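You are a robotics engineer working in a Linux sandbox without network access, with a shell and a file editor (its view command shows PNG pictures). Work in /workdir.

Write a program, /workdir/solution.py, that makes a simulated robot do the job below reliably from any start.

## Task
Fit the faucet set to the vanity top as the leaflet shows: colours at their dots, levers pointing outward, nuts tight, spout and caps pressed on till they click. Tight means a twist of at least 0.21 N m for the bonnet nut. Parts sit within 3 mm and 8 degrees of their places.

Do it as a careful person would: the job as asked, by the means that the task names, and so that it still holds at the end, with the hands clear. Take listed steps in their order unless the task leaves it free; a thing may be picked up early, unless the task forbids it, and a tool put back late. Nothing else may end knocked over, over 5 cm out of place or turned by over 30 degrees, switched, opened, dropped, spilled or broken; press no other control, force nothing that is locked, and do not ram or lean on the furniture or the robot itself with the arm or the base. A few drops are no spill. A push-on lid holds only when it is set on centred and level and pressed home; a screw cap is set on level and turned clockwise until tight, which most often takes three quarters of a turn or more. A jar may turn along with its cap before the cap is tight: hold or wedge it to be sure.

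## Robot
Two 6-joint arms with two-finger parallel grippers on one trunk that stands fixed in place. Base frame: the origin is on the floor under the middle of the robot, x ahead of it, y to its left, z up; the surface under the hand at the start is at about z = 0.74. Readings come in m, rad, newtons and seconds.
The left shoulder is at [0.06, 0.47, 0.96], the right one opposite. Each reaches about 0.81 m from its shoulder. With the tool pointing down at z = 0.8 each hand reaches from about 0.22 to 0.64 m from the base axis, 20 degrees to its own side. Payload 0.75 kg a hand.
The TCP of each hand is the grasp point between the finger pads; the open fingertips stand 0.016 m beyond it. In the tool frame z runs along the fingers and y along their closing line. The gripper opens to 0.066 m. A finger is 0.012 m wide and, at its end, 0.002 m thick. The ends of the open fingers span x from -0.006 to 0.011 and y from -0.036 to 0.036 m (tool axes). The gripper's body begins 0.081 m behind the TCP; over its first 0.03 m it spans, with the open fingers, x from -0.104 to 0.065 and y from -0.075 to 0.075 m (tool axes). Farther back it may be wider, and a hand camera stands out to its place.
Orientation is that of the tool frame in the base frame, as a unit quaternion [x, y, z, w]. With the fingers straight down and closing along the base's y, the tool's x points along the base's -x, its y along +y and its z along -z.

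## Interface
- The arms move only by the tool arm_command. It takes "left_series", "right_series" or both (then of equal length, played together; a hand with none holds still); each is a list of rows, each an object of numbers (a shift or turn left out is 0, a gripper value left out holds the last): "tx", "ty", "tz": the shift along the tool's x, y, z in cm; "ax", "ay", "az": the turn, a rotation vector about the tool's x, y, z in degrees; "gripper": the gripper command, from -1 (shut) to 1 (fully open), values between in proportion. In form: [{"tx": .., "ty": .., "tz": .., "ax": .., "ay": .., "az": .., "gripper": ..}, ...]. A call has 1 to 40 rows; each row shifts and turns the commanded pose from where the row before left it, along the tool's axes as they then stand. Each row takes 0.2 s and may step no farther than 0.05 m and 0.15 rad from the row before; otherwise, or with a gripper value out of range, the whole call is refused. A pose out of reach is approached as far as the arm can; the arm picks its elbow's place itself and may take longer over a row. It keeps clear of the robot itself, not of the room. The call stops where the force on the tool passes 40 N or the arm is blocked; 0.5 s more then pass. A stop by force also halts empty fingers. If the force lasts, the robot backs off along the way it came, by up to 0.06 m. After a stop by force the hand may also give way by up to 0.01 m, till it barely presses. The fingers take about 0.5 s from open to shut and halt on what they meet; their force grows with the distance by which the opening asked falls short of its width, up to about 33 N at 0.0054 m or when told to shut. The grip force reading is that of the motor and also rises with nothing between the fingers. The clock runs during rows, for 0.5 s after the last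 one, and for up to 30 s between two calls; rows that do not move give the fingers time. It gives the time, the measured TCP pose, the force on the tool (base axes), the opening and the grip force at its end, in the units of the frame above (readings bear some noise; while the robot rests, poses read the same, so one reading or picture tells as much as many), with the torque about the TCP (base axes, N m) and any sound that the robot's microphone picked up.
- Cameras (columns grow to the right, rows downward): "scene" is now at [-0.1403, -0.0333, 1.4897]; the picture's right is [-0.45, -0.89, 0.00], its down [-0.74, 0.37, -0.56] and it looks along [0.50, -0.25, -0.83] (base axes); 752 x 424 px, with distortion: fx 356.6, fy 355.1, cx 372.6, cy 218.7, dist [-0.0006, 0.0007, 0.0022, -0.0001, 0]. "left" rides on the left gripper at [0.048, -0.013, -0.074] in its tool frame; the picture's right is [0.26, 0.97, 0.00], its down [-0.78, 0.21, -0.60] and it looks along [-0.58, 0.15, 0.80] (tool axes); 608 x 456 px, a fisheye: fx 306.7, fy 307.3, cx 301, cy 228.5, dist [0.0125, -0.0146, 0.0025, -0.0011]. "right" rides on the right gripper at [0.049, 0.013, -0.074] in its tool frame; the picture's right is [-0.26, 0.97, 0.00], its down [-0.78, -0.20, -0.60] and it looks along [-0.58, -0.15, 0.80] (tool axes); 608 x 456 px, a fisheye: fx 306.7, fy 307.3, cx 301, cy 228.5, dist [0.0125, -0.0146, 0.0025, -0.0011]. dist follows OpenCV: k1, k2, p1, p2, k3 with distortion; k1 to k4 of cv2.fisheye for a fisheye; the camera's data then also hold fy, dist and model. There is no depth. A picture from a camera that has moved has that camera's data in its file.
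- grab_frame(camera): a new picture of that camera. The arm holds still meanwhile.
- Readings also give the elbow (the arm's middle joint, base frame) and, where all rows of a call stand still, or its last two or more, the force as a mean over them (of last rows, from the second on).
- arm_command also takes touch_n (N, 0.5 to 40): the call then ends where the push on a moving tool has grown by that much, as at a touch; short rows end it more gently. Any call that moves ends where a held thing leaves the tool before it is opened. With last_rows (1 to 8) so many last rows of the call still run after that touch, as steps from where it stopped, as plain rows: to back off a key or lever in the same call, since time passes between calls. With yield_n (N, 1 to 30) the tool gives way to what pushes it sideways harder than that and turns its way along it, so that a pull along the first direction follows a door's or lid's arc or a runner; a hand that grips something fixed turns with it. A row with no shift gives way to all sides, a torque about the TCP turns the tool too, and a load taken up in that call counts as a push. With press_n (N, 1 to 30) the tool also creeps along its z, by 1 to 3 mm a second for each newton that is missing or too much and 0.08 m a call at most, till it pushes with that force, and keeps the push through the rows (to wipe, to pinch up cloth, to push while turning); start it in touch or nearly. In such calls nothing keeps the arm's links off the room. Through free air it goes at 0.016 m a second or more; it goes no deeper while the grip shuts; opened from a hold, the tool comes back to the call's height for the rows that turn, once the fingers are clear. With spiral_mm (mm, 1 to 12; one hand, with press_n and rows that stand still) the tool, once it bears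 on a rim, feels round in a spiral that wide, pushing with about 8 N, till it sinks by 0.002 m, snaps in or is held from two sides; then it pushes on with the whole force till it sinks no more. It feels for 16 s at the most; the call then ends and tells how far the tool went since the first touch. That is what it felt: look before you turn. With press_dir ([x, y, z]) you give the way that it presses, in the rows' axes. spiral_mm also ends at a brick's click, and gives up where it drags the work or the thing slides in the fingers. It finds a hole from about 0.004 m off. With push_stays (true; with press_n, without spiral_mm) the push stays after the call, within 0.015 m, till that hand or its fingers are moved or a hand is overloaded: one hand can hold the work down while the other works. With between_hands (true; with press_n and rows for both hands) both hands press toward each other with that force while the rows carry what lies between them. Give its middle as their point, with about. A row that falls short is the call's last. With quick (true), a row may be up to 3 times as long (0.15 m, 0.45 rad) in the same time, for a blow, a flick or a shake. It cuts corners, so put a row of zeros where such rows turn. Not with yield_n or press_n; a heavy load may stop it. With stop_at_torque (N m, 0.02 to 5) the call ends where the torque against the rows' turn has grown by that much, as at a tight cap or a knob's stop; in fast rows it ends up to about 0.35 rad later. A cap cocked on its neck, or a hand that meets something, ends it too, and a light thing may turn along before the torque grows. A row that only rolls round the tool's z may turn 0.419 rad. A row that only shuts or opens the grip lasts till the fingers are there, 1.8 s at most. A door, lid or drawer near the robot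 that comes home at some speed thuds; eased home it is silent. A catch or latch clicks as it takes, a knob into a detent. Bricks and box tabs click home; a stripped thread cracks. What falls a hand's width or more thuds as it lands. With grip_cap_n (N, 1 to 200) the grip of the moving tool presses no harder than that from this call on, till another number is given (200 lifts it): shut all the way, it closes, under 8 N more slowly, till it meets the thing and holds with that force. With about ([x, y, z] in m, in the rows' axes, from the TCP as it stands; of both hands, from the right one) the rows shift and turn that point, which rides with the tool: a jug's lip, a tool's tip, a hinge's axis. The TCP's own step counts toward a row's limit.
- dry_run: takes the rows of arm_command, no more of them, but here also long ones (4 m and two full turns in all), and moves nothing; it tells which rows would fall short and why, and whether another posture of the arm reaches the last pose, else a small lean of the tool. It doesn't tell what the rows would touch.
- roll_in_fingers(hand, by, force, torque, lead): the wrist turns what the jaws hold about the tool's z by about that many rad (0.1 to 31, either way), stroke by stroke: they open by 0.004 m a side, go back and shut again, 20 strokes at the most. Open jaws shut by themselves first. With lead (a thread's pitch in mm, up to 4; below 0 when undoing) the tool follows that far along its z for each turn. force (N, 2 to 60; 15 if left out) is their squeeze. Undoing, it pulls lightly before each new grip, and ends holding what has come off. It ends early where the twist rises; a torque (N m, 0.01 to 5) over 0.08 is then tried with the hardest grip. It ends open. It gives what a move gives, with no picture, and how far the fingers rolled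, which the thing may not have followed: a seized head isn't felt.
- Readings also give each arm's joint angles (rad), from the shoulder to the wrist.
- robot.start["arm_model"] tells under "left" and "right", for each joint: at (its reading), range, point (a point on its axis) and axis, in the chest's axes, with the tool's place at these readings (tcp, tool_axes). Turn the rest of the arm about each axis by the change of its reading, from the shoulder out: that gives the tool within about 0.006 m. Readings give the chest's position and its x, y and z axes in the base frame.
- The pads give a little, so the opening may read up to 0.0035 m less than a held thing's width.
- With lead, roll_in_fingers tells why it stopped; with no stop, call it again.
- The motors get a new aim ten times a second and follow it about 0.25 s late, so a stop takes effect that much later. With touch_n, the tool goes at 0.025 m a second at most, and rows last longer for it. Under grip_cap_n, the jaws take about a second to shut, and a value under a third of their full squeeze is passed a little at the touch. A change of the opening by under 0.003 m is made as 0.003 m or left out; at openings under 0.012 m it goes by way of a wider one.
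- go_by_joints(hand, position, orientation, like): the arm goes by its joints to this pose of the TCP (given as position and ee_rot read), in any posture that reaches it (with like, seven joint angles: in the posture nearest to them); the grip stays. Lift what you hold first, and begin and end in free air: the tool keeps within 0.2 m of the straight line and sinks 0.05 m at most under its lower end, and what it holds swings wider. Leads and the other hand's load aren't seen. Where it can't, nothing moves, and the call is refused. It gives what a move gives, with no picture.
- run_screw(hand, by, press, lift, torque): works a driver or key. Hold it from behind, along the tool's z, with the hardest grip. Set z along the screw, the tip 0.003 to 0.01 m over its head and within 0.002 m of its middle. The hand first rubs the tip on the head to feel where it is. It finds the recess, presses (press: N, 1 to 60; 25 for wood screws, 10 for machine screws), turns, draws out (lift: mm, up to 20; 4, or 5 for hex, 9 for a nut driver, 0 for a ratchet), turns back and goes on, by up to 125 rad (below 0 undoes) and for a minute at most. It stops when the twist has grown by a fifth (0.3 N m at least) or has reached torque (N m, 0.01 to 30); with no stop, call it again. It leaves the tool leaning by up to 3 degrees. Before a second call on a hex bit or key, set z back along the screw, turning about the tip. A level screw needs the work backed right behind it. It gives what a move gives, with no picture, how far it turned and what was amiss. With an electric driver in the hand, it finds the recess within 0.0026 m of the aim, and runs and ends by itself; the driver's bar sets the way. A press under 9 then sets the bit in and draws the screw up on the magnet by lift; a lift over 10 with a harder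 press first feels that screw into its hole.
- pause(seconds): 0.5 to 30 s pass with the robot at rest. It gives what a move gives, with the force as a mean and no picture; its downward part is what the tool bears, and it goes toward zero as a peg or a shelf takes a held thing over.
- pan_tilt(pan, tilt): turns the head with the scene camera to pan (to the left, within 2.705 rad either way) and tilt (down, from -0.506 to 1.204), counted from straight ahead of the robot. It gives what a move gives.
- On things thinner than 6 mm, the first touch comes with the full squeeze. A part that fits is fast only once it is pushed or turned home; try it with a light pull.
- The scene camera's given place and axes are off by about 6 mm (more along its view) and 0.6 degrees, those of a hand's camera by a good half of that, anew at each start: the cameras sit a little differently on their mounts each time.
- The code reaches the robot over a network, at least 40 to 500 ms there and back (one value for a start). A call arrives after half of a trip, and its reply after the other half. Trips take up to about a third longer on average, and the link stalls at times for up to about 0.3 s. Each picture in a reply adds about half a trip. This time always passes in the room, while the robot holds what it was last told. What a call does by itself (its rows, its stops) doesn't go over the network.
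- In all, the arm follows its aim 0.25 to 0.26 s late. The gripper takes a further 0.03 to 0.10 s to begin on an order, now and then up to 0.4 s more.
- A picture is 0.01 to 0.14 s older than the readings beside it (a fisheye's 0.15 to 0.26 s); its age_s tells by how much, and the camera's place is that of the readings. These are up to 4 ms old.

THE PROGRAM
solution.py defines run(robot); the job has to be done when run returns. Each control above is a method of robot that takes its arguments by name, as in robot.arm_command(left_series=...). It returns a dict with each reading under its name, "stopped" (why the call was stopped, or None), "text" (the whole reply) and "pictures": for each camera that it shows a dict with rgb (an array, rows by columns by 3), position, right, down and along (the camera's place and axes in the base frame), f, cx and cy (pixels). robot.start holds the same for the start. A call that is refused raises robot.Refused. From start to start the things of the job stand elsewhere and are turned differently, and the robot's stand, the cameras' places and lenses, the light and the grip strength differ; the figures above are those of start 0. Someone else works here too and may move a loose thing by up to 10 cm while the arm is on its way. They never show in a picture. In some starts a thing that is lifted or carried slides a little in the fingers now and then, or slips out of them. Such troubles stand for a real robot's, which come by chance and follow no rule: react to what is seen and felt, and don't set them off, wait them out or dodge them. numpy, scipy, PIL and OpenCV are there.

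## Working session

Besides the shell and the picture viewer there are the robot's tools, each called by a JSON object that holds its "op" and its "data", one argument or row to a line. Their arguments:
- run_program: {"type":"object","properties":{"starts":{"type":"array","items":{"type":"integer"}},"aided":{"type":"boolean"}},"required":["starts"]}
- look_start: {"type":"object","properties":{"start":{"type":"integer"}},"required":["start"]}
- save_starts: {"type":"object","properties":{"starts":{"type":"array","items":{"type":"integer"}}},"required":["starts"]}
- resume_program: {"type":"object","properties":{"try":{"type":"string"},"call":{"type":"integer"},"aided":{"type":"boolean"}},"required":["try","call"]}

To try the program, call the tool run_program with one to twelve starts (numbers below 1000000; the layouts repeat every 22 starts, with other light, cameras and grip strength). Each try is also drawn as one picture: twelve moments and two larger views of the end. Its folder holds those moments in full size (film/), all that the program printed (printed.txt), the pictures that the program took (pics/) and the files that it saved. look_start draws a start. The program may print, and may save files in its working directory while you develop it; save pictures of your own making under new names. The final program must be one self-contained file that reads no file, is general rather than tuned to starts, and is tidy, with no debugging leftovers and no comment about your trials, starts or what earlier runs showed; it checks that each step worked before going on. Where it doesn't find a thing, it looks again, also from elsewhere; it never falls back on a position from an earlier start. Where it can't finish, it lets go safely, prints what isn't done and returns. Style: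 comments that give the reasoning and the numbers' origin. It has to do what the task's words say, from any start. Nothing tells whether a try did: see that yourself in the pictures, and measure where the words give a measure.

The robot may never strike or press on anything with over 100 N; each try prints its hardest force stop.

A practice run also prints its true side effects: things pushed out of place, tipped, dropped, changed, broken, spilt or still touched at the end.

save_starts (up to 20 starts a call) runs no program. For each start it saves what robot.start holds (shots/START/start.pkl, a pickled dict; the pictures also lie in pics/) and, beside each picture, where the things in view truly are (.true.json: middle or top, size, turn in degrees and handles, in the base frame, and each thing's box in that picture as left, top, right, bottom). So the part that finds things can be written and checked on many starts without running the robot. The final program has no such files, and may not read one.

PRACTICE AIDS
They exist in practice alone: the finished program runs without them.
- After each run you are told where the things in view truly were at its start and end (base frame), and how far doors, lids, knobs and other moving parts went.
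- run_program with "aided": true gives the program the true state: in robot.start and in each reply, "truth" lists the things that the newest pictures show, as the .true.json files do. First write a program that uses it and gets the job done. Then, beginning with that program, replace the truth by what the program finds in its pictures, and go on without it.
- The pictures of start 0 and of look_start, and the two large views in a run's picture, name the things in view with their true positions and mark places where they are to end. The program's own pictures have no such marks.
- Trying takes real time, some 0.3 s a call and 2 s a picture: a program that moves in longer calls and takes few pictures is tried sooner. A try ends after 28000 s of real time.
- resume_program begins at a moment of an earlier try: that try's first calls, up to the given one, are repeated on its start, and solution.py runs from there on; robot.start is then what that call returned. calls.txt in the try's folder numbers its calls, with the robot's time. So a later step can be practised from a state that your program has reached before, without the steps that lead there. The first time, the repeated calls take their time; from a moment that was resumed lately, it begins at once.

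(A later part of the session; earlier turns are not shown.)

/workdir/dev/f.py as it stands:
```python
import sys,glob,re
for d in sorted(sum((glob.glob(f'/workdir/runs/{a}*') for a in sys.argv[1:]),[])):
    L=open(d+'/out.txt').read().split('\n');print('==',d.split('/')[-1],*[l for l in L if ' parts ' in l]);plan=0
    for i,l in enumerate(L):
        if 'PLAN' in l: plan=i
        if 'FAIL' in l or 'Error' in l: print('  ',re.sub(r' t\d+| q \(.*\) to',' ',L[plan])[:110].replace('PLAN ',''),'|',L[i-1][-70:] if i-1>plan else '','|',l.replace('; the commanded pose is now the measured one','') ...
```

{"op": "run_program", "data": {
  "starts": [22,23,25,26,28,29,30,32,33,35,38,42],
  "aided": true
}}

```text
start 22: the program ran to its end; ended at 518 s after 275 calls; force stops 0; side effects: none; picture: runs/029_start22/film.png
truly, at the start (base frame, m): red-banded cartridge middle [0.458, -0.014, 0.782], turned -122.0 degrees; handle bell middle [0.362, 0.064, 0.763], turned -74.0 degrees; faucet lever middle [0.528, -0.6, 0.766], turned -97.0 degrees; blue-banded cartridge middle [0.522, 0.088, 0.782], turned -122.0 degrees; handle bell middle [0.34, -0.662, 0.763], turned -75.0 degrees; faucet lever middle [0.607, -0.61, 0.766], turned -97.0 degrees; base ring middle [0.238, -0.037, 0.744], turned -73.0 degrees; base ring middle [0.294, -0.549, 0.744], turned -91.0 degrees; base ring middle [0.23, 0.096, 0.744], turned -101.0 degrees; seal sleeve middle [0.294, 0.074, 0.749], turned -76.0 degrees; lift pin middle [0.49, 0.037, 0.79], turned -122.0 degrees; drain stopper middle [0.342, -0.769, 0.762], turned -77.0 degrees; bonnet nut middle [0.362, -0.069, 0.749], turned -70.0 degrees; red index cap middle [0.235, -0.691, 0.747], turned -88.0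 degrees; blue index cap middle [0.334, 0.164, 0.747], turned -57.0 degrees; faucet spout middle [0.557, -0.704, 0.829], turned -97.0 degrees
truly, at the end (base frame, m): red-banded cartridge middle [0.428, -0.199, 0.867], turned -120.0 degrees; handle bell middle [0.362, 0.064, 0.763], turned -74.0 degrees; faucet lever middle [0.528, -0.6, 0.766], turned -97.0 degrees; blue-banded cartridge middle [0.427, -0.402, 0.867], turned 165.0 degrees; handle bell middle [0.34, -0.662, 0.763], turned -75.0 degrees; faucet lever middle [0.607, -0.61, 0.766], turned -97.0 degrees; base ring middle [0.238, -0.037, 0.744], turned -73.0 degrees; base ring middle [0.294, -0.549, 0.744], turned -91.0 degrees; base ring middle [0.23, 0.096, 0.744], turned -101.0 degrees; seal sleeve middle [0.294, 0.074, 0.749], turned -76.0 degrees; lift pin middle [0.488, 0.037, 0.79], turned -121.0 degrees; drain stopper middle [0.342, -0.769, 0.762], turned -77.0 degrees; bonnet nut middle [0.428, -0.198, 0.853], turned -144.0 degrees; red index cap middle [0.235, -0.691, 0.747], turned -88.0 degrees; blue index cap middle [0.334, 0.164, 0.747], turned -57.0 degrees; faucet spout middle [0.557, -0.704, 0.829], turned -97.0 degrees

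start 23: the program ran to its end; ended at 2163 s after 1247 calls; force stops 0; side effects: none; picture: runs/029_start23/film.png
truly, at the start (base frame, m): red-banded cartridge middle [0.632, 0.121, 0.782], turned -81.0 degrees; handle bell middle [0.512, 0.147, 0.763], turned -93.0 degrees; faucet lever middle [0.553, -0.499, 0.766], turned -90.0 degrees; blue-banded cartridge middle [0.613, 0.24, 0.782], turned -81.0 degrees; handle bell middle [0.412, -0.563, 0.763], turned -75.0 degrees; faucet lever middle [0.633, -0.499, 0.766], turned -90.0 degrees; base ring middle [0.404, 0.098, 0.744], turned -89.0 degrees; base ring middle [0.377, -0.462, 0.744], turned -89.0 degrees; base ring middle [0.402, 0.199, 0.744], turned -74.0 degrees; seal sleeve middle [0.3, 0.152, 0.749], turned -99.0 degrees; lift pin middle [0.623, 0.18, 0.79], turned -81.0 degrees; drain stopper middle [0.44, -0.685, 0.762], turned -57.0 degrees; bonnet nut middle [0.511, 0.053, 0.749], turned -118.0 degrees; red index cap middle [0.398, -0.629, 0.747], turned -93.0 degrees; blue index cap middle [0.498, 0.281, 0.747], turned -94.0 degrees; faucet spout middle [0.596, -0.599, 0.829], turned -90.0 degrees
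truly, at the end (base frame, m): handle bell middle [0.528, -0.098, 0.856], turned -120.0 degrees; faucet lever middle [0.527, -0.069, 0.887], turned 91.0 degrees; handle bell middle [0.528, -0.302, 0.856], turned -45.0 degrees; faucet lever middle [0.527, -0.332, 0.887], turned -90.0 degrees; base ring middle [0.529, -0.098, 0.829], turned -134.0 degrees; base ring middle [0.529, -0.302, 0.829], turned -163.0 degrees; base ring middle [0.528, -0.2, 0.829], turned -119.0 degrees; lift pin middle [0.567, -0.199, 0.869], turned 45.0 degrees; drain stopper middle [0.409, -0.201, 0.77], turned 2.0 degrees; red index cap middle [0.527, -0.099, 0.902], turned 27.0 degrees; blue index cap middle [0.527, -0.302, 0.902], turned -170.0 degrees; faucet spout middle [0.49, -0.201, 0.904], turned -89.0 degrees; peg board middle [0.591, -0.539, 0.766], turned -89.0 degrees

start 25: the program ran to its end; ended at 1793 s after 981 calls; force stops 1, the hardest at 40 N; side effects: none; picture: runs/029_start25/film.png
truly, at the start (base frame, m): red-banded cartridge middle [0.567, 0.039, 0.782], turned -117.0 degrees; handle bell middle [0.484, 0.054, 0.763], turned -87.0 degrees; faucet lever middle [0.526, -0.668, 0.766], turned -78.0 degrees; blue-banded cartridge middle [0.621, 0.146, 0.782], turned -117.0 degrees; handle bell middle [0.393, -0.672, 0.763], turned -64.0 degrees; faucet lever middle [0.604, -0.651, 0.766], turned -78.0 degrees; base ring middle [0.39, -0.035, 0.744], turned -92.0 degrees; base ring middle [0.371, -0.583, 0.744], turned -76.0 degrees; base ring middle [0.394, 0.091, 0.744], turned -92.0 degrees; seal sleeve middle [0.317, -0.078, 0.749], turned -108.0 degrees; lift pin middle [0.594, 0.092, 0.79], turned -117.0 degrees; drain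 stopper middle [0.442, -0.755, 0.762], turned -100.0 degrees; bonnet nut middle [0.464, -0.031, 0.749], turned -106.0 degrees; red index cap middle [0.293, -0.67, 0.747], turned -70.0 degrees; bonnet nut middle [0.476, -0.554, 0.749], turned -106.0 degrees; blue index cap middle [0.453, 0.158, 0.747], turned -113.0 degrees
truly, at the end (base frame, m): handle bell middle [0.528, -0.198, 0.856], turned -111.0 degrees; faucet lever middle [0.527, -0.432, 0.887], turned -90.0 degrees; handle bell middle [0.528, -0.402, 0.856], turned -19.0 degrees; faucet lever middle [0.527, -0.169, 0.887], turned 91.0 degrees; base ring middle [0.527, -0.198, 0.829], turned -61.0 degrees; base ring middle [0.528, -0.401, 0.829], turned 1.0 degrees; base ring middle [0.528, -0.301, 0.829], turned -122.0 degrees; lift pin middle [0.567, -0.301, 0.869], turned 1.0 degrees; drain stopper middle [0.409, -0.3, 0.77], turned -26.0 degrees; red index cap middle [0.527, -0.199, 0.902], turned 5.0 degrees; blue index cap middle [0.527, -0.402, 0.902], turned -177.0 degrees; faucet spout middle [0.49, -0.3, 0.904], turned -89.0 degrees

start 26: the program ran to its end; ended at 2402 s after 1261 calls; force stops 1, the hardest at 40 N; side effects: fs spout is still touched; picture: runs/029_start26/film.png
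truly, at the start (base frame, m): red-banded cartridge middle [0.618, 0.078, 0.782], turned -120.0 degrees; handle bell middle [0.523, 0.13, 0.763], turned -76.0 degrees; faucet lever middle [0.65, -0.556, 0.766], turned -86.0 degrees; blue-banded cartridge middle [0.677, 0.182, 0.782], turned -120.0 degrees; handle bell middle [0.531, -0.5, 0.763], turned -96.0 degrees; faucet lever middle [0.73, -0.551, 0.766], turned -86.0 degrees; base ring middle [0.441, -0.012, 0.744], turned -81.0 degrees; base ring middle [0.454, -0.503, 0.744], turned -94.0 degrees; base ring middle [0.429, 0.091, 0.744], turned -55.0 degrees; seal sleeve middle [0.339, 0.084, 0.749], turned -113.0 degrees; lift pin middle [0.648, 0.13, 0.79], turned -120.0 degrees; drain stopper middle [0.471, -0.634, 0.762], turned -106.0 degrees; bonnet nut middle [0.517, 0.005, 0.749], turned -90.0 degrees; red index cap middle [0.366, -0.527, 0.747], turned -84.0 degrees; bonnet nut middle [0.386, -0.48, 0.749], turned -76.0 degrees; blue index cap middle [0.445, 0.19, 0.747], turned -64.0 degrees
truly, at the end (base frame, m): handle bell middle [0.579, -0.148, 0.856], turned -120.0 degrees; faucet lever middle [0.578, -0.119, 0.887], turned 89.0 degrees; handle bell middle [0.578, -0.352, 0.856], turned 9.0 degrees; faucet lever middle [0.578, -0.382, 0.887], turned -89.0 degrees; base ring middle [0.579, -0.148, 0.829], turned -96.0 degrees; base ring middle [0.579, -0.352, 0.829], turned -171.0 degrees; base ring middle [0.579, -0.25, 0.829], turned -126.0 degrees; seal sleeve middle [0.578, -0.249, 0.839], turned -157.0 degrees; lift pin middle [0.618, -0.249, 0.869], turned 62.0 degrees; drain stopper middle [0.461, -0.25, 0.77], turned -50.0 degrees; red index cap middle [0.578, -0.149, 0.902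], turned -113.0 degrees; blue index cap middle [0.578, -0.352, 0.902], turned -139.0 degrees; faucet spout middle [0.553, -0.244, 0.951], turned -90.0 degrees; leaflet middle [0.773, -0.249, 0.873], turned -75.0 degrees; peg board middle [0.692, -0.592, 0.766], turned -87.0 degrees

start 28: the program ran to its end; ended at 1640 s after 914 calls; force stops 0; side effects: none; picture: runs/029_start28/film.png
truly, at the start (base frame, m): red-banded cartridge middle [0.563, 0.031, 0.782], turned -67.0 degrees; handle bell middle [0.412, 0.129, 0.763], turned -85.0 degrees; faucet lever middle [0.479, -0.512, 0.766], turned -102.0 degrees; blue-banded cartridge middle [0.517, 0.141, 0.782], turned -67.0 degrees; handle bell middle [0.348, -0.618, 0.763], turned -107.0 degrees; faucet lever middle [0.557, -0.528, 0.766], turned -102.0 degrees; base ring middle [0.328, 0.053, 0.744], turned -107.0 degrees; base ring middle [0.296, -0.53, 0.744], turned -92.0 degrees; base ring middle [0.312, 0.144, 0.744], turned -90.0 degrees; seal sleeve middle [0.247, 0.024, 0.749], turned -93.0 degrees; lift pin middle [0.54, 0.086, 0.79], turned -67.0 degrees; drain stopper middle [0.333, -0.716, 0.762], turned -95.0 degrees; bonnet nut middle [0.423, -0.003, 0.749], turned -126.0 degrees; red index cap middle [0.241, -0.636, 0.747], turned -75.0 degrees; blue index cap middle [0.426, 0.056, 0.747], turned -62.0 degrees; faucet spout middle [0.499, -0.618, 0.829], turned -102.0 degrees
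truly, at the end (base frame, m): red-banded cartridge middle [0.477, -0.148, 0.867], turned -37.0 degrees; handle bell middle [0.478, -0.148, 0.856], turned -100.0 degrees; faucet lever middle [0.479, -0.119, 0.887], turned 87.0 degrees; blue-banded cartridge middle [0.477, -0.352, 0.867], turned -153.0 degrees; handle bell middle [0.478, -0.352, 0.856], turned -47.0 degrees; faucet lever middle [0.477, -0.382, 0.887], turned -91.0 degrees; base ring middle [0.478, -0.148, 0.829], turned -121.0 degrees; base ring middle [0.479, -0.351, 0.829], turned -18.0 degrees; base ring middle [0.478, -0.25, 0.829], turned -134.0 degrees; seal sleeve middle [0.478, -0.25, 0.839], turned -77.0 degrees; lift pin middle [0.518, -0.251, 0.869], turned -2.0 degrees; drain stopper middle [0.359, -0.25, 0.77], turned -21.0 degrees; red index cap middle [0.477, -0.148, 0.902], turned 30.0 degrees; blue index cap middle [0.477, -0.352, 0.902], turned -107.0 degrees; faucet spout middle [0.44, -0.25, 0.904], turned -90.0 degrees; peg board middle [0.508, -0.559, 0.766], turned -102.0 degrees

start 29: the program ran to its end; ended at 2030 s after 1159 calls; force stops 0; side effects: none; picture: runs/029_start29/film.png
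truly, at the start (base frame, m): red-banded cartridge middle [0.609, 0.134, 0.782], turned -88.0 degrees; handle bell middle [0.415, 0.199, 0.763], turned -107.0 degrees; faucet lever middle [0.498, -0.487, 0.766], turned -92.0 degrees; blue-banded cartridge middle [0.604, 0.254, 0.782], turned -88.0 degrees; handle bell middle [0.371, -0.517, 0.763], turned -102.0 degrees; faucet lever middle [0.578, -0.49, 0.766], turned -92.0 degrees; base ring middle [0.312, 0.112, 0.744], turned -79.0 degrees; base ring middle [0.256, -0.413, 0.744], turned -109.0 degrees; base ring middle [0.321, 0.266, 0.744], turned -108.0 degrees; seal sleeve middle [0.24, 0.153, 0.749], turned -74.0 degrees; lift pin middle [0.606, 0.194, 0.79], turned -88.0 degrees; drain stopper middle [0.417, -0.6, 0.762], turned -65.0 degrees; bonnet nut middle [0.491, 0.168, 0.749], turned -78.0 degrees; red index cap middle [0.328, -0.448, 0.747], turned -58.0 degrees; bonnet nut middle [0.409, -0.403, 0.749], turned -101.0 degrees; blue index cap middle [0.407, 0.272, 0.747], turned -79.0 degrees
truly, at the end (base frame, m): handle bell middle [0.479, -0.048, 0.856], turned -152.0 degrees; faucet lever middle [0.478, -0.018, 0.887], turned 90.0 degrees; handle bell middle [0.479, -0.251, 0.856], turned -74.0 degrees; faucet lever middle [0.479, -0.282, 0.887], turned -89.0 degrees; base ring middle [0.479, -0.048, 0.829], turned -63.0 degrees; base ring middle [0.479, -0.252, 0.829], turned -138.0 degrees; base ring middle [0.479, -0.15, 0.829], turned -167.0 degrees; lift pin middle [0.519, -0.15, 0.869], turned 136.0 degrees; drain stopper middle [0.359, -0.15, 0.77], turned -5.0 degrees; red index cap middle [0.478, -0.048, 0.902], turned -89.0 degrees; blue index cap middle [0.478, -0.252,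 0.902], turned -139.0 degrees; faucet spout middle [0.44, -0.15, 0.904], turned -89.0 degrees; peg board middle [0.535, -0.527, 0.766], turned -93.0 degrees

start 30: the program ran to its end; ended at 1721 s after 987 calls; force stops 0; side effects: none; picture: runs/029_start30/film.png
truly, at the start (base frame, m): red-banded cartridge middle [0.55, -0.039, 0.782], turned -95.0 degrees; handle bell middle [0.428, 0.101, 0.763], turned -97.0 degrees; faucet lever middle [0.446, -0.621, 0.766], turned -67.0 degrees; blue-banded cartridge middle [0.562, 0.081, 0.782], turned -95.0 degrees; handle bell middle [0.298, -0.667, 0.763], turned -95.0 degrees; faucet lever middle [0.52, -0.591, 0.766], turned -67.0 degrees; base ring middle [0.308, -0.053, 0.744], turned -64.0 degrees; base ring middle [0.229, -0.54, 0.744], turned -103.0 degrees; base ring middle [0.265, 0.113, 0.744], turned -115.0 degrees; seal sleeve middle [0.25, 0.034, 0.749], turned -67.0 degrees; lift pin middle [0.556, 0.021, 0.79], turned -95.0 degrees; drain stopper middle [0.354, -0.738, 0.762], turned -67.0 degrees; bonnet nut middle [0.368, 0.032, 0.749], turned -115.0 degrees; red index cap middle [0.212, -0.631, 0.747], turned -104.0 degrees; bonnet nut middle [0.339, -0.564, 0.749], turned -111.0 degrees; blue index cap middle [0.449, 0.043, 0.747], turned -58.0 degrees
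truly, at the end (base frame, m): handle bell middle [0.428, -0.199, 0.856], turned -131.0 degrees; faucet lever middle [0.427, -0.431, 0.887], turned -91.0 degrees; blue-banded cartridge middle [0.428, -0.401, 0.867], turned 179.0 degrees; handle bell middle [0.428, -0.402, 0.856], turned -34.0 degrees; faucet lever middle [0.427, -0.169, 0.887], turned 91.0 degrees; base ring middle [0.428, -0.198, 0.829], turned -109.0 degrees; base ring middle [0.428, -0.402, 0.829], turned 81.0 degrees; base ring middle [0.429, -0.3, 0.829], turned -174.0 degrees; seal sleeve middle [0.428, -0.3, 0.839], turned -38.0 degrees; lift pin middle [0.466, -0.3, 0.869], turned -132.0 degrees; drain stopper middle [0.311, -0.299, 0.77], turned 6.0 degrees; bonnet nut middle [0.428, -0.198, 0.853], turned -158.0 degrees; red index cap middle [0.428, -0.199, 0.902], turned 107.0 degrees; blue index cap middle [0.428, -0.401, 0.902], turned -88.0 degrees; faucet spout middle [0.39, -0.3, 0.904], turned -90.0 degrees; peg board middle [0.498, -0.643, 0.766], turned -67.0 degrees

start 32: the program ran to its end; ended at 1671 s after 913 calls; force stops 0; side effects: none; picture: runs/029_start32/film.png
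truly, at the start (base frame, m): red-banded cartridge middle [0.53, -0.006, 0.782], turned -118.0 degrees; handle bell middle [0.414, 0.122, 0.763], turned -62.0 degrees; faucet lever middle [0.483, -0.589, 0.766], turned -81.0 degrees; blue-banded cartridge middle [0.586, 0.1, 0.782], turned -118.0 degrees; handle bell middle [0.381, -0.597, 0.763], turned -77.0 degrees; faucet lever middle [0.562, -0.576, 0.766], turned -81.0 degrees; base ring middle [0.296, -0.003, 0.744], turned -97.0 degrees; base ring middle [0.28, -0.511, 0.744], turned -96.0 degrees; base ring middle [0.307, 0.142, 0.744], turned -94.0 degrees; seal sleeve middle [0.276, 0.082, 0.749], turned -100.0 degrees; lift pin middle [0.558, 0.047, 0.79], turned -118.0 degrees; drain stopper middle [0.363, -0.689, 0.762], turned -82.0 degrees; bonnet nut middle [0.407, 0.039, 0.749], turned -101.0 degrees; red index cap middle [0.322, -0.591, 0.747], turned -93.0 degrees; blue index cap middle [0.46, 0.187, 0.747], turned -109.0 degrees; faucet spout middle [0.54, -0.681, 0.829], turned -81.0 degrees
truly, at the end (base frame, m): handle bell middle [0.478, -0.148, 0.856], turned -94.0 degrees; faucet lever middle [0.478, -0.381, 0.887], turned -90.0 degrees; handle bell middle [0.478, -0.351, 0.856], turned -32.0 degrees; faucet lever middle [0.477, -0.119, 0.887], turned 90.0 degrees; base ring middle [0.479, -0.148, 0.829], turned 126.0 degrees; base ring middle [0.479, -0.352, 0.829], turned 9.0 degrees; base ring middle [0.478, -0.249, 0.829], turned -138.0 degrees; seal sleeve middle [0.479, -0.25, 0.839], turned -117.0 degrees; lift pin middle [0.518, -0.25, 0.869], turned -150.0 degrees; drain stopper middle [0.359, -0.25, 0.77], turned -7.0 degrees; red index cap middle [0.477, -0.149, 0.902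], turned -33.0 degrees; blue index cap middle [0.478, -0.351, 0.902], turned 179.0 degrees; faucet spout middle [0.44, -0.25, 0.904], turned -89.0 degrees; peg board middle [0.528, -0.622, 0.766], turned -81.0 degrees

start 33: the program ran to its end; ended at 1690 s after 937 calls; force stops 0; side effects: none; picture: runs/029_start33/film.png
truly, at the start (base frame, m): red-banded cartridge middle [0.512, -0.014, 0.782], turned -106.0 degrees; handle bell middle [0.406, 0.049, 0.763], turned -90.0 degrees; faucet lever middle [0.447, -0.575, 0.766], turned -84.0 degrees; blue-banded cartridge middle [0.546, 0.101, 0.782], turned -106.0 degrees; handle bell middle [0.307, -0.657, 0.763], turned -97.0 degrees; faucet lever middle [0.526, -0.567, 0.766], turned -84.0 degrees; base ring middle [0.287, -0.063, 0.744], turned -71.0 degrees; base ring middle [0.246, -0.542, 0.744], turned -98.0 degrees; base ring middle [0.245, 0.11, 0.744], turned -69.0 degrees; seal sleeve middle [0.283, 0.026, 0.749], turned -99.0 degrees; lift pin middle [0.529, 0.044, 0.79], turned -106.0 degrees; drain stopper middle [0.295, -0.745, 0.762], turned -70.0 degrees; bonnet nut middle [0.431, -0.041, 0.749], turned -96.0 degrees; red index cap middle [0.227, -0.642, 0.747], turned -63.0 degrees; bonnet nut middle [0.346, -0.561, 0.749], turned -121.0 degrees; blue index cap middle [0.313, 0.177, 0.747], turned -70.0 degrees
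truly, at the end (base frame, m): handle bell middle [0.428, -0.198, 0.856], turned -120.0 degrees; faucet lever middle [0.427, -0.169, 0.887], turned 90.0 degrees; handle bell middle [0.429, -0.401, 0.856], turned -38.0 degrees; faucet lever middle [0.428, -0.432, 0.887], turned -91.0 degrees; base ring middle [0.428, -0.198, 0.829], turned -86.0 degrees; base ring middle [0.429, -0.401, 0.829], turned 142.0 degrees; base ring middle [0.428, -0.301, 0.829], turned -161.0 degrees; seal sleeve middle [0.428, -0.3, 0.839], turned -130.0 degrees; lift pin middle [0.467, -0.3, 0.869], turned -104.0 degrees; drain stopper middle [0.31, -0.299, 0.77], turned 4.0 degrees; red index cap middle [0.428, -0.198, 0.902], turned 42.0 degrees; blue index cap middle [0.428, -0.402, 0.902], turned -128.0 degrees; faucet spout middle [0.39, -0.3, 0.904], turned -90.0 degrees; peg board middle [0.49, -0.61, 0.766], turned -84.0 degrees

start 35: the program ran to its end; ended at 1873 s after 1049 calls; force stops 0; side effects: none; picture: runs/029_start35/film.png
truly, at the start (base frame, m): red-banded cartridge middle [0.541, 0.033, 0.782], turned -116.0 degrees; handle bell middle [0.434, 0.126, 0.763], turned -87.0 degrees; faucet lever middle [0.572, -0.541, 0.766], turned -87.0 degrees; blue-banded cartridge middle [0.594, 0.141, 0.782], turned -116.0 degrees; handle bell middle [0.446, -0.618, 0.763], turned -69.0 degrees; faucet lever middle [0.652, -0.536, 0.766], turned -87.0 degrees; base ring middle [0.367, 0.041, 0.744], turned -112.0 degrees; base ring middle [0.315, -0.485, 0.744], turned -104.0 degrees; base ring middle [0.292, 0.151, 0.744], turned -70.0 degrees; seal sleeve middle [0.279, -0.006, 0.749], turned -88.0 degrees; lift pin middle [0.568,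 0.087, 0.79], turned -116.0 degrees; drain stopper middle [0.255, -0.674, 0.762], turned -95.0 degrees; bonnet nut middle [0.455, 0.022, 0.749], turned -93.0 degrees; red index cap middle [0.354, -0.631, 0.747], turned -76.0 degrees; blue index cap middle [0.359, 0.214, 0.747], turned -110.0 degrees; faucet spout middle [0.619, -0.638, 0.829], turned -87.0 degrees
truly, at the end (base frame, m): handle bell middle [0.478, -0.148, 0.856], turned -116.0 degrees; faucet lever middle [0.477, -0.119, 0.887], turned 91.0 degrees; handle bell middle [0.478, -0.351, 0.856], turned -8.0 degrees; faucet lever middle [0.479, -0.382, 0.887], turned -87.0 degrees; base ring middle [0.478, -0.149, 0.829], turned -140.0 degrees; base ring middle [0.479, -0.352, 0.829], turned -179.0 degrees; base ring middle [0.478, -0.25, 0.829], turned -114.0 degrees; lift pin middle [0.518, -0.25, 0.869], turned -89.0 degrees; drain stopper middle [0.36, -0.25, 0.77], turned -21.0 degrees; red index cap middle [0.477, -0.149, 0.902], turned -15.0 degrees; blue index cap middle [0.478, -0.352, 0.902], turned -140.0 degrees; faucet spout middle [0.44, -0.25, 0.904], turned -90.0 degrees

start 38: the program ran to its end; ended at 1946 s after 932 calls; force stops 0; side effects: none; picture: runs/029_start38/film.png
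truly, at the start (base frame, m): red-banded cartridge middle [0.588, -0.166, 0.782], turned -76.0 degrees; handle bell middle [0.449, 0.011, 0.763], turned -77.0 degrees; faucet lever middle [0.554, -0.653, 0.766], turned -110.0 degrees; blue-banded cartridge middle [0.559, -0.049, 0.782], turned -76.0 degrees; faucet lever middle [0.629, -0.681, 0.766], turned -110.0 degrees; base ring middle [0.333, -0.086, 0.744], turned -117.0 degrees; base ring middle [0.311, -0.652, 0.744], turned -62.0 degrees; base ring middle [0.322, 0.072, 0.744], turned -90.0 degrees; seal sleeve middle [0.263, -0.011, 0.749], turned -83.0 degrees; lift pin middle [0.573, -0.108, 0.79], turned -76.0 degrees; drain stopper middle [0.422, -0.671, 0.762], turned -77.0 degrees; bonnet nut middle [0.425, -0.079, 0.749], turned -59.0 degrees; red index cap middle [0.349, -0.747, 0.747], turned -128.0 degrees; blue index cap middle [0.476, -0.047, 0.747], turned -65.0 degrees; faucet spout middle [0.56, -0.761, 0.829], turned -110.0 degrees; drilled block middle [0.573, -0.108, 0.754], turned -76.0 degrees
truly, at the end (base frame, m): red-banded cartridge middle [0.477, -0.248, 0.867], turned -49.0 degrees; handle bell middle [0.478, -0.248, 0.856], turned -93.0 degrees; faucet lever middle [0.478, -0.218, 0.887], turned 89.0 degrees; blue-banded cartridge middle [0.478, -0.451, 0.867], turned -108.0 degrees; handle bell middle [0.478, -0.451, 0.856], turned -23.0 degrees; faucet lever middle [0.478, -0.482, 0.887], turned -91.0 degrees; base ring middle [0.478, -0.248, 0.829], turned -177.0 degrees; base ring middle [0.478, -0.452, 0.829], turned -30.0 degrees; base ring middle [0.478, -0.35, 0.829], turned -135.0 degrees; seal sleeve middle [0.479, -0.35, 0.839], turned -120.0 degrees; lift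 pin middle [0.518, -0.351, 0.869], turned -108.0 degrees; drain stopper middle [0.359, -0.35, 0.77], turned -48.0 degrees; bonnet nut middle [0.478, -0.248, 0.853], turned -60.0 degrees; red index cap middle [0.477, -0.248, 0.902], turned -51.0 degrees; blue index cap middle [0.478, -0.451, 0.902], turned -105.0 degrees; faucet spout middle [0.44, -0.35, 0.904], turned -90.0 degrees

start 42: the program ran to its end; ended at 1551 s after 770 calls; force stops 0; side effects: none; picture: runs/029_start42/film.png
truly, at the start (base frame, m): red-banded cartridge middle [0.559, -0.027, 0.782], turned -101.0 degrees; handle bell middle [0.443, -0.033, 0.763], turned -112.0 degrees; faucet lever middle [0.459, -0.617, 0.766], turned -72.0 degrees; blue-banded cartridge middle [0.581, 0.091, 0.782], turned -101.0 degrees; handle bell middle [0.357, -0.651, 0.763], turned -98.0 degrees; faucet lever middle [0.535, -0.592, 0.766], turned -72.0 degrees; base ring middle [0.213, -0.03, 0.744], turned -86.0 degrees; base ring middle [0.353, 0.069, 0.744], turned -84.0 degrees; seal sleeve middle [0.251, 0.041, 0.749], turned -107.0 degrees; lift pin middle [0.57, 0.032, 0.79], turned -101.0 degrees; drain stopper middle [0.282, -0.671, 0.762], turned -92.0 degrees; bonnet nut middle [0.358, -0.001, 0.749], turned -70.0 degrees; red index cap middle [0.219, -0.665, 0.747], turned -112.0 degrees; blue index cap middle [0.452, 0.104, 0.747], turned -105.0 degrees; faucet spout middle [0.53, -0.699, 0.829], turned -72.0 degrees; drilled block middle [0.57, 0.032, 0.754], turned -101.0 degrees
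truly, at the end (base frame, m): red-banded cartridge middle [0.428, -0.199, 0.867], turned 124.0 degrees; handle bell middle [0.428, -0.198, 0.856], turned -157.0 degrees; faucet lever middle [0.46, -0.616, 0.765], turned -72.0 degrees; blue-banded cartridge middle [0.427, -0.401, 0.867], turned -166.0 degrees; handle bell middle [0.428, -0.401, 0.856], turned -53.0 degrees; faucet lever middle [0.516, -0.575, 0.764], turned -79.0 degrees; base ring middle [0.428, -0.198, 0.829], turned -24.0 degrees; base ring middle [0.428, -0.402, 0.829], turned 9.0 degrees; base ring middle [0.428, -0.3, 0.829], turned -114.0 degrees; seal sleeve middle [0.428, -0.3, 0.839], turned 135.0 degrees; lift pin middle [0.567, 0.033, 0.79], turned -100.0 degrees; drain stopper middle [0.282, -0.671, 0.762], turned -92.0 degrees; bonnet nut middle [0.428, -0.198, 0.853], turned -103.0 degrees; blue index cap middle [0.452, 0.104, 0.747], turned -105.0 degrees; faucet spout middle [0.531, -0.698, 0.829], turned -72.0 degrees; peg board middle [0.51, -0.642, 0.766], turned -72.0 degrees
```

```bash
cd /workdir; python3 dev/f.py 029
```

```text
== 029_start22 19 parts [ 0.42 -0.3   0.83]
   275 bonnet nut (204 -528 740) cost (inf)   |  | 275  no way was found to carry the bonnet nut
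   275 bonnet nut (204 -528 740) cost (inf)   |  | 275  no way was found to carry the bonnet nut
   275 bonnet nut (204 -528 740) cost (inf)   |  | 275  no way was found to carry the bonnet nut
   275 bonnet nut (204 -528 740) cost (inf)   |  | 275  no way was found to carry the bonnet nut
   275 bonnet nut (204 -528 740) cost (inf)   |  | 275  no way was found to carry the bonnet nut
   275 bonnet nut (204 -528 740) cost (inf)   |  | 275  no way was found to carry the bonnet nut
   275 bonnet nut (204 -528 740) cost (inf)   |  | 275  no way was found to carry the bonnet nut
   275 bonnet nut (204 -528 740) cost (inf)   |   File "/workdir/src/m_job.py", line 390, in persist |     trace('FAIL', trouble)
   275 bonnet nut (204 -528 740) cost (inf)   |   File "<string>", line 15, in trace | RuntimeError: too many: no way was found to carry the bonnet nut
== 029_start23 19 parts [ 0.52 -0.2   0.83]
   910 lever (545 -473 757) cost (1.6)  right g0 tilt -8/0  (523 -102 879) | 961   sits (7.8 -1.4 -0.8) (3.7 1.1 -13.8) | 961  the lever does not sit right
== 029_start25 19 parts [ 0.53 -0.3   0.83]
   279 bonnet nut (473 -552 740) cost (0.6)  right g0 tilt 0/0  (526 -399 849) | 288   ease (0.0 -0.4 0.4)2 289   shut 30.8 of 32.2 8.1 | 291  the bonnet nut slipped out of the fingers
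   939 spout (623 -748 758) cost (1.0)  right g0 tilt 24/0  (527 -298 837) | 948   ease (0.0 -0.4 -0.2)2 949   shut 26.9 of 27.0 29.3 | 951  the right in row 7 (right hand): the force on the tool passed its limit at 40 N (the readings are from after the st
== 029_start26 19 parts [ 0.57 -0.25  0.83]
   1035 drain stopper (464 -639 740) cost (0.0)  right g0 tilt 0/0  (454 -254 748) | 1043   ease (0.1 -0.3 0.8)2 1044   shut 37.2 of 38.0 9.6 | 1046  the drain stopper slipped out of the fingers
   1150 spout (729 -657 758) cost (1.9)  right g0 tilt 40/0  (572 -255 837) | 1158   ease (-1.3 -1.2 -0.2)1 1159   shut 26.8 of 27.0 32.7 | 1161  the right in row 8 (right hand): the force on the tool passed its limit at 40 N (the readings are from after the s
   1161 spout (695 -646 882) cost (0.7)  right g0 tilt 40/-0  (572 -255 837) |  1228   lower 2 free 1.9 max 1.5 (-0.9 0.7 13.3)2 (0.0 1.5 13.3)8 | 1228  the spout does not go on
   1228 spout (572 -254 850) cost (0.5)  right g0 tilt 34/0  (572 -255 837) | 1261   vanity 0.86/0.22 (-0.2 0.0 0.0) | 1261  the right hand cannot reach
   1261 spout (607 -249 897) cost (inf)   |  | 1261  no way was found to carry the spout
   1261 spout (607 -249 897) cost (inf)   |  | 1261  no way was found to carry the spout
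   1261 spout (607 -249 897) cost (inf)   |  | 1261  no way was found to carry the spout
   1261 spout (607 -249 897) cost (inf)   |   File "/workdir/src/m_job.py", line 390, in persist |     trace('FAIL', trouble)
   1261 spout (607 -249 897) cost (inf)   |   File "<string>", line 15, in trace | RuntimeError: too many: no way was found to carry the spout
== 029_start28 19 parts [ 0.47 -0.25  0.83]
== 029_start29 19 parts [ 0.48 -0.16  0.83]
   1075   ease (0.3 -0.7 0.1)1 1075 lift pin (280 115 854) cost (8.4)  right g3 tilt -48/0  (517 -156 825) | 1079   sight lift pin 0.76/0.23 (-0.5 -0.1 -0.1) | 1079  the lift pin is not seen in the other hand
   1079 lift pin (280 115 854) cost (9.1)  right g3 tilt 56/0  (517 -156 825) | 1082   sight lift pin 0.72/0.24 (-4.1 -1.6 -0.2) | 1082  the lift pin is not seen in the other hand
== 029_start30 19 parts [ 0.43 -0.3   0.83]
   434 base ring (226 -543 740) cost (7.5)  right g4 tilt 8/0  (367 -131 825) | 438   sight base ring 0.54/0.79 (0.4 0.0 0.4) | 449  the fingers did not get down beside the base ring
   449 base ring (227 -542 740) cost (10.5)  right g4 tilt 8/0  (367 -131 825) | 452   sight base ring 0.53/0.83 (-0.3 -0.1 -1.2) | 463  the fingers did not get down beside the base ring
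== 029_start32 19 parts [ 0.48 -0.25  0.83]
== 029_start33 19 parts [ 0.43 -0.3   0.83]
   477 base ring (289 -62 740) cost (0.7)  right g0 tilt -16/0  (431 -198 825) | 480   sight base ring 0.11/1.00 (2.7 -6.4 0.0) | 480  the base ring is not where it was
== 029_start35 19 parts [ 0.48 -0.25  0.83]
== 029_start38 19 parts [ 0.48 -0.35  0.83]
   37 red cartridge (586 -161 746) cost (0.3)  right g0 tilt 16/0  (476 -244 831) | 46   ease (0.8 0.2 -0.3)1 47   shut 11.5 of 13.0 14.5 | 48  the red cartridge slipped out of the fingers
   644 handle bell (427 -582 740) cost (0.6)  right g0 tilt -8/0  (477 -448 833) | 647   sight handle bell 0.13/1.00 (-6.8 -8.9 0.3) | 647  the handle bell is not where it was
== 029_start42 19 parts [ 0.42 -0.3   0.83]
   37 red cartridge (556 -28 746) cost (1.0)  right g0 tilt 24/0  (425 -200 830) | 47   ease (0.6 0.5 0.2)1 49   shut 19.9 of 13.0 12.6 | 49  the red cartridge was missed
   602 seal sleeve (248 42 740) cost (0.4)  right g0 tilt 8/0  (424 -302 830) | 611   ease (0.2 1.3 0.8)1 613   shut 23.0 of 24.2 5.7 | 614  the seal sleeve slipped out of the fingers
   743 lever (521 -565 757) cost (0.5)  right g0 tilt 8/0  (425 -200 879) | 752   ease (-1.7 0.4 -1.0)2 753   shut 23.0 of 23.6 18.5 | 755  the lever slipped out of the fingers
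   770 lever (507 -548 773) cost (inf)   |  | 770  no way was found to carry the lever
   770 lever (507 -548 773) cost (inf)   |  | 770  no way was found to carry the lever
   770 lever (507 -548 773) cost (inf)   |  | 770  no way was found to carry the lever
   770 lever (507 -548 773) cost (inf)   |  | 770  no way was found to carry the lever
   770 lever (507 -548 773) cost (inf)   |   File "/workdir/src/m_job.py", line 390, in persist |     trace('FAIL', trouble)
   770 lever (507 -548 773) cost (inf)   |   File "<string>", line 15, in trace | RuntimeError: too many: no way was found to carry the lever
```

```bash
cd /workdir && ls && wc -l src/* && cat dev/build.py && cat dev/full.py && python3 dev/f.py 029
```

```text
dev
pics
runs
shots
solution.py
src
start0
    89 src/a_geom.py
   331 src/c_vision.py
   204 src/d_shapes.py
   311 src/e_arm.py
    59 src/f_room.py
   369 src/g_world.py
     6 src/head.txt
   230 src/k_plan.py
   432 src/m_job.py
    12 src/z_run.py
  2043 total
import glob,re,sys
head=open('/workdir/src/head.txt').read()
parts=[re.sub(r'(?m)^ *trace\(.*\n','',open(f).read()).strip('\n') for f in sorted(glob.glob('/workdir/src/[a-z]_*.py'))]
s=head+'\n\n\n'.join(parts)+'\n';assert ' trace(' not in s
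compile(s,'s','exec');open(sys.argv[1] if len(sys.argv)>1 else '/workdir/solution.py','w').write(s);print(s.count('\n'),'lines, longest',max(map(len,s.split('\n'))))
exec(open('/workdir/dev/lib.py').read());exec(open('/workdir/dev/tr.py').read())
def done(job,part,end):
    print(TR['r'].n,'  done',part.kind.name,'|',truth_near(end.p,.03))
    save_state(job,'done_%d.pkl'%TR['r'].n)
def sits(job,part,off,skew): print(TR['r'].n,'  sits',f1(off*1000),f1(skew/DEG))
HOOK.update(down=lambda *a:0,done=done,sits=sits)
def work(job,todo):
    bad=[]
    for step in todo:
        if any(norm(step[1]-b)<.001 for b in bad): continue
        try: job.fit(*step)
        except Trouble as e:
            trace('GIVEUP',e);bad.append(step[1]);job.astray=None
            for a in job.arms:
                if a.load: job.scene.parts.remove(a.load);a.load=None
                if a.pose.p[2]<1.02: a.relax();a.open(a.opening+.02);a.follow(ascent(a,a.q,1.03));a.open();a.look()
            if len(bad)>1: break
def run(robot):
    robot,st=begin(robot)
    try:
        job=Job(robot);job.survey();TR['go']=1;print(len(job.scene.parts),'parts',job.scene.vanity.pose.p);save_state(job,'done_%d.pkl'%robot.n)
        work(job,steps(job.scene.red_side))
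        job.clear_hands()
    except Exception: trace('fail');traceback.print_exc(limit=-3,file=sys.stdout)
== 029_start22 19 parts [ 0.42 -0.3   0.83]
   275 bonnet nut (204 -528 740) cost (inf)   |  | 275  no way was found to carry the bonnet nut
   275 bonnet nut (204 -528 740) cost (inf)   |  | 275  no way was found to carry the bonnet nut
   275 bonnet nut (204 -528 740) cost (inf)   |  | 275  no way was found to carry the bonnet nut
   275 bonnet nut (204 -528 740) cost (inf)   |  | 275  no way was found to carry the bonnet nut
   275 bonnet nut (204 -528 740) cost (inf)   |  | 275  no way was found to carry the bonnet nut
   275 bonnet nut (204 -528 740) cost (inf)   |  | 275  no way was found to carry the bonnet nut
   275 bonnet nut (204 -528 740) cost (inf)   |  | 275  no way was found to carry the bonnet nut
   275 bonnet nut (204 -528 740) cost (inf)   |   File "/workdir/src/m_job.py", line 390, in persist |     trace('FAIL', trouble)
   275 bonnet nut (204 -528 740) cost (inf)   |   File "<string>", line 15, in trace | RuntimeError: too many: no way was found to carry the bonnet nut
== 029_start23 19 parts [ 0.52 -0.2   0.83]
   910 lever (545 -473 757) cost (1.6)  right g0 tilt -8/0  (523 -102 879) | 961   sits (7.8 -1.4 -0.8) (3.7 1.1 -13.8) | 961  the lever does not sit right
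== 029_start25 19 parts [ 0.53 -0.3   0.83]
   279 bonnet nut (473 -552 740) cost (0.6)  right g0 tilt 0/0  (526 -399 849) | 288   ease (0.0 -0.4 0.4)2 289   shut 30.8 of 32.2 8.1 | 291  the bonnet nut slipped out of the fingers
   939 spout (623 -748 758) cost (1.0)  right g0 tilt 24/0  (527 -298 837) | 948   ease (0.0 -0.4 -0.2)2 949   shut 26.9 of 27.0 29.3 | 951  the right in row 7 (right hand): the force on the tool passed its limit at 40 N (the readings are from after the st
== 029_start26 19 parts [ 0.57 -0.25  0.83]
   1035 drain stopper (464 -639 740) cost (0.0)  right g0 tilt 0/0  (454 -254 748) | 1043   ease (0.1 -0.3 0.8)2 1044   shut 37.2 of 38.0 9.6 | 1046  the drain stopper slipped out of the fingers
   1150 spout (729 -657 758) cost (1.9)  right g0 tilt 40/0  (572 -255 837) | 1158   ease (-1.3 -1.2 -0.2)1 1159   shut 26.8 of 27.0 32.7 | 1161  the right in row 8 (right hand): the force on the tool passed its limit at 40 N (the readings are from after the s
   1161 spout (695 -646 882) cost (0.7)  right g0 tilt 40/-0  (572 -255 837) |  1228   lower 2 free 1.9 max 1.5 (-0.9 0.7 13.3)2 (0.0 1.5 13.3)8 | 1228  the spout does not go on
   1228 spout (572 -254 850) cost (0.5)  right g0 tilt 34/0  (572 -255 837) | 1261   vanity 0.86/0.22 (-0.2 0.0 0.0) | 1261  the right hand cannot reach
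   1261 spout (607 -249 897) cost (inf)   |  | 1261  no way was found to carry the spout
   1261 spout (607 -249 897) cost (inf)   |  | 1261  no way was found to carry the spout
   1261 spout (607 -249 897) cost (inf)   |  | 1261  no way was found to carry the spout
   1261 spout (607 -249 897) cost (inf)   |   File "/workdir/src/m_job.py", line 390, in persist |     trace('FAIL', trouble)
   1261 spout (607 -249 897) cost (inf)   |   File "<string>", line 15, in trace | RuntimeError: too many: no way was found to carry the spout
== 029_start28 19 parts [ 0.47 -0.25  0.83]
== 029_start29 19 parts [ 0.48 -0.16  0.83]
   1075   ease (0.3 -0.7 0.1)1 1075 lift pin (280 115 854) cost (8.4)  right g3 tilt -48/0  (517 -156 825) | 1079   sight lift pin 0.76/0.23 (-0.5 -0.1 -0.1) | 1079  the lift pin is not seen in the other hand
   1079 lift pin (280 115 854) cost (9.1)  right g3 tilt 56/0  (517 -156 825) | 1082   sight lift pin 0.72/0.24 (-4.1 -1.6 -0.2) | 1082  the lift pin is not seen in the other hand
== 029_start30 19 parts [ 0.43 -0.3   0.83]
   434 base ring (226 -543 740) cost (7.5)  right g4 tilt 8/0  (367 -131 825) | 438   sight base ring 0.54/0.79 (0.4 0.0 0.4) | 449  the fingers did not get down beside the base ring
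   449 base ring (227 -542 740) cost (10.5)  right g4 tilt 8/0  (367 -131 825) | 452   sight base ring 0.53/0.83 (-0.3 -0.1 -1.2) | 463  the fingers did not get down beside the base ring
== 029_start32 19 parts [ 0.48 -0.25  0.83]
== 029_start33 19 parts [ 0.43 -0.3   0.83]
   477 base ring (289 -62 740) cost (0.7)  right g0 tilt -16/0  (431 -198 825) | 480   sight base ring 0.11/1.00 (2.7 -6.4 0.0) | 480  the base ring is not where it was
== 029_start35 19 parts [ 0.48 -0.25  0.83]
== 029_start38 19 parts [ 0.48 -0.35  0.83]
   37 red cartridge (586 -161 746) cost (0.3)  right g0 tilt 16/0  (476 -244 831) | 46   ease (0.8 0.2 -0.3)1 47   shut 11.5 of 13.0 14.5 | 48  the red cartridge slipped out of the fingers
   644 handle bell (427 -582 740) cost (0.6)  right g0 tilt -8/0  (477 -448 833) | 647   sight handle bell 0.13/1.00 (-6.8 -8.9 0.3) | 647  the handle bell is not where it was
== 029_start42 19 parts [ 0.42 -0.3   0.83]
   37 red cartridge (556 -28 746) cost (1.0)  right g0 tilt 24/0  (425 -200 830) | 47   ease (0.6 0.5 0.2)1 49   shut 19.9 of 13.0 12.6 | 49  the red cartridge was missed
   602 seal sleeve (248 42 740) cost (0.4)  right g0 tilt 8/0  (424 -302 830) | 611   ease (0.2 1.3 0.8)1 613   shut 23.0 of 24.2 5.7 | 614  the seal sleeve slipped out of the fingers
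   743 lever (521 -565 757) cost (0.5)  right g0 tilt 8/0  (425 -200 879) | 752   ease (-1.7 0.4 -1.0)2 753   shut 23.0 of 23.6 18.5 | 755  the lever slipped out of the fingers
   770 lever (507 -548 773) cost (inf)   |  | 770  no way was found to carry the lever
   770 lever (507 -548 773) cost (inf)   |  | 770  no way was found to carry the lever
   770 lever (507 -548 773) cost (inf)   |  | 770  no way was found to carry the lever
   770 lever (507 -548 773) cost (inf)   |  | 770  no way was found to carry the lever
   770 lever (507 -548 773) cost (inf)   |   File "/workdir/src/m_job.py", line 390, in persist |     trace('FAIL', trouble)
   770 lever (507 -548 773) cost (inf)   |   File "<string>", line 15, in trace | RuntimeError: too many: no way was found to carry the lever
```

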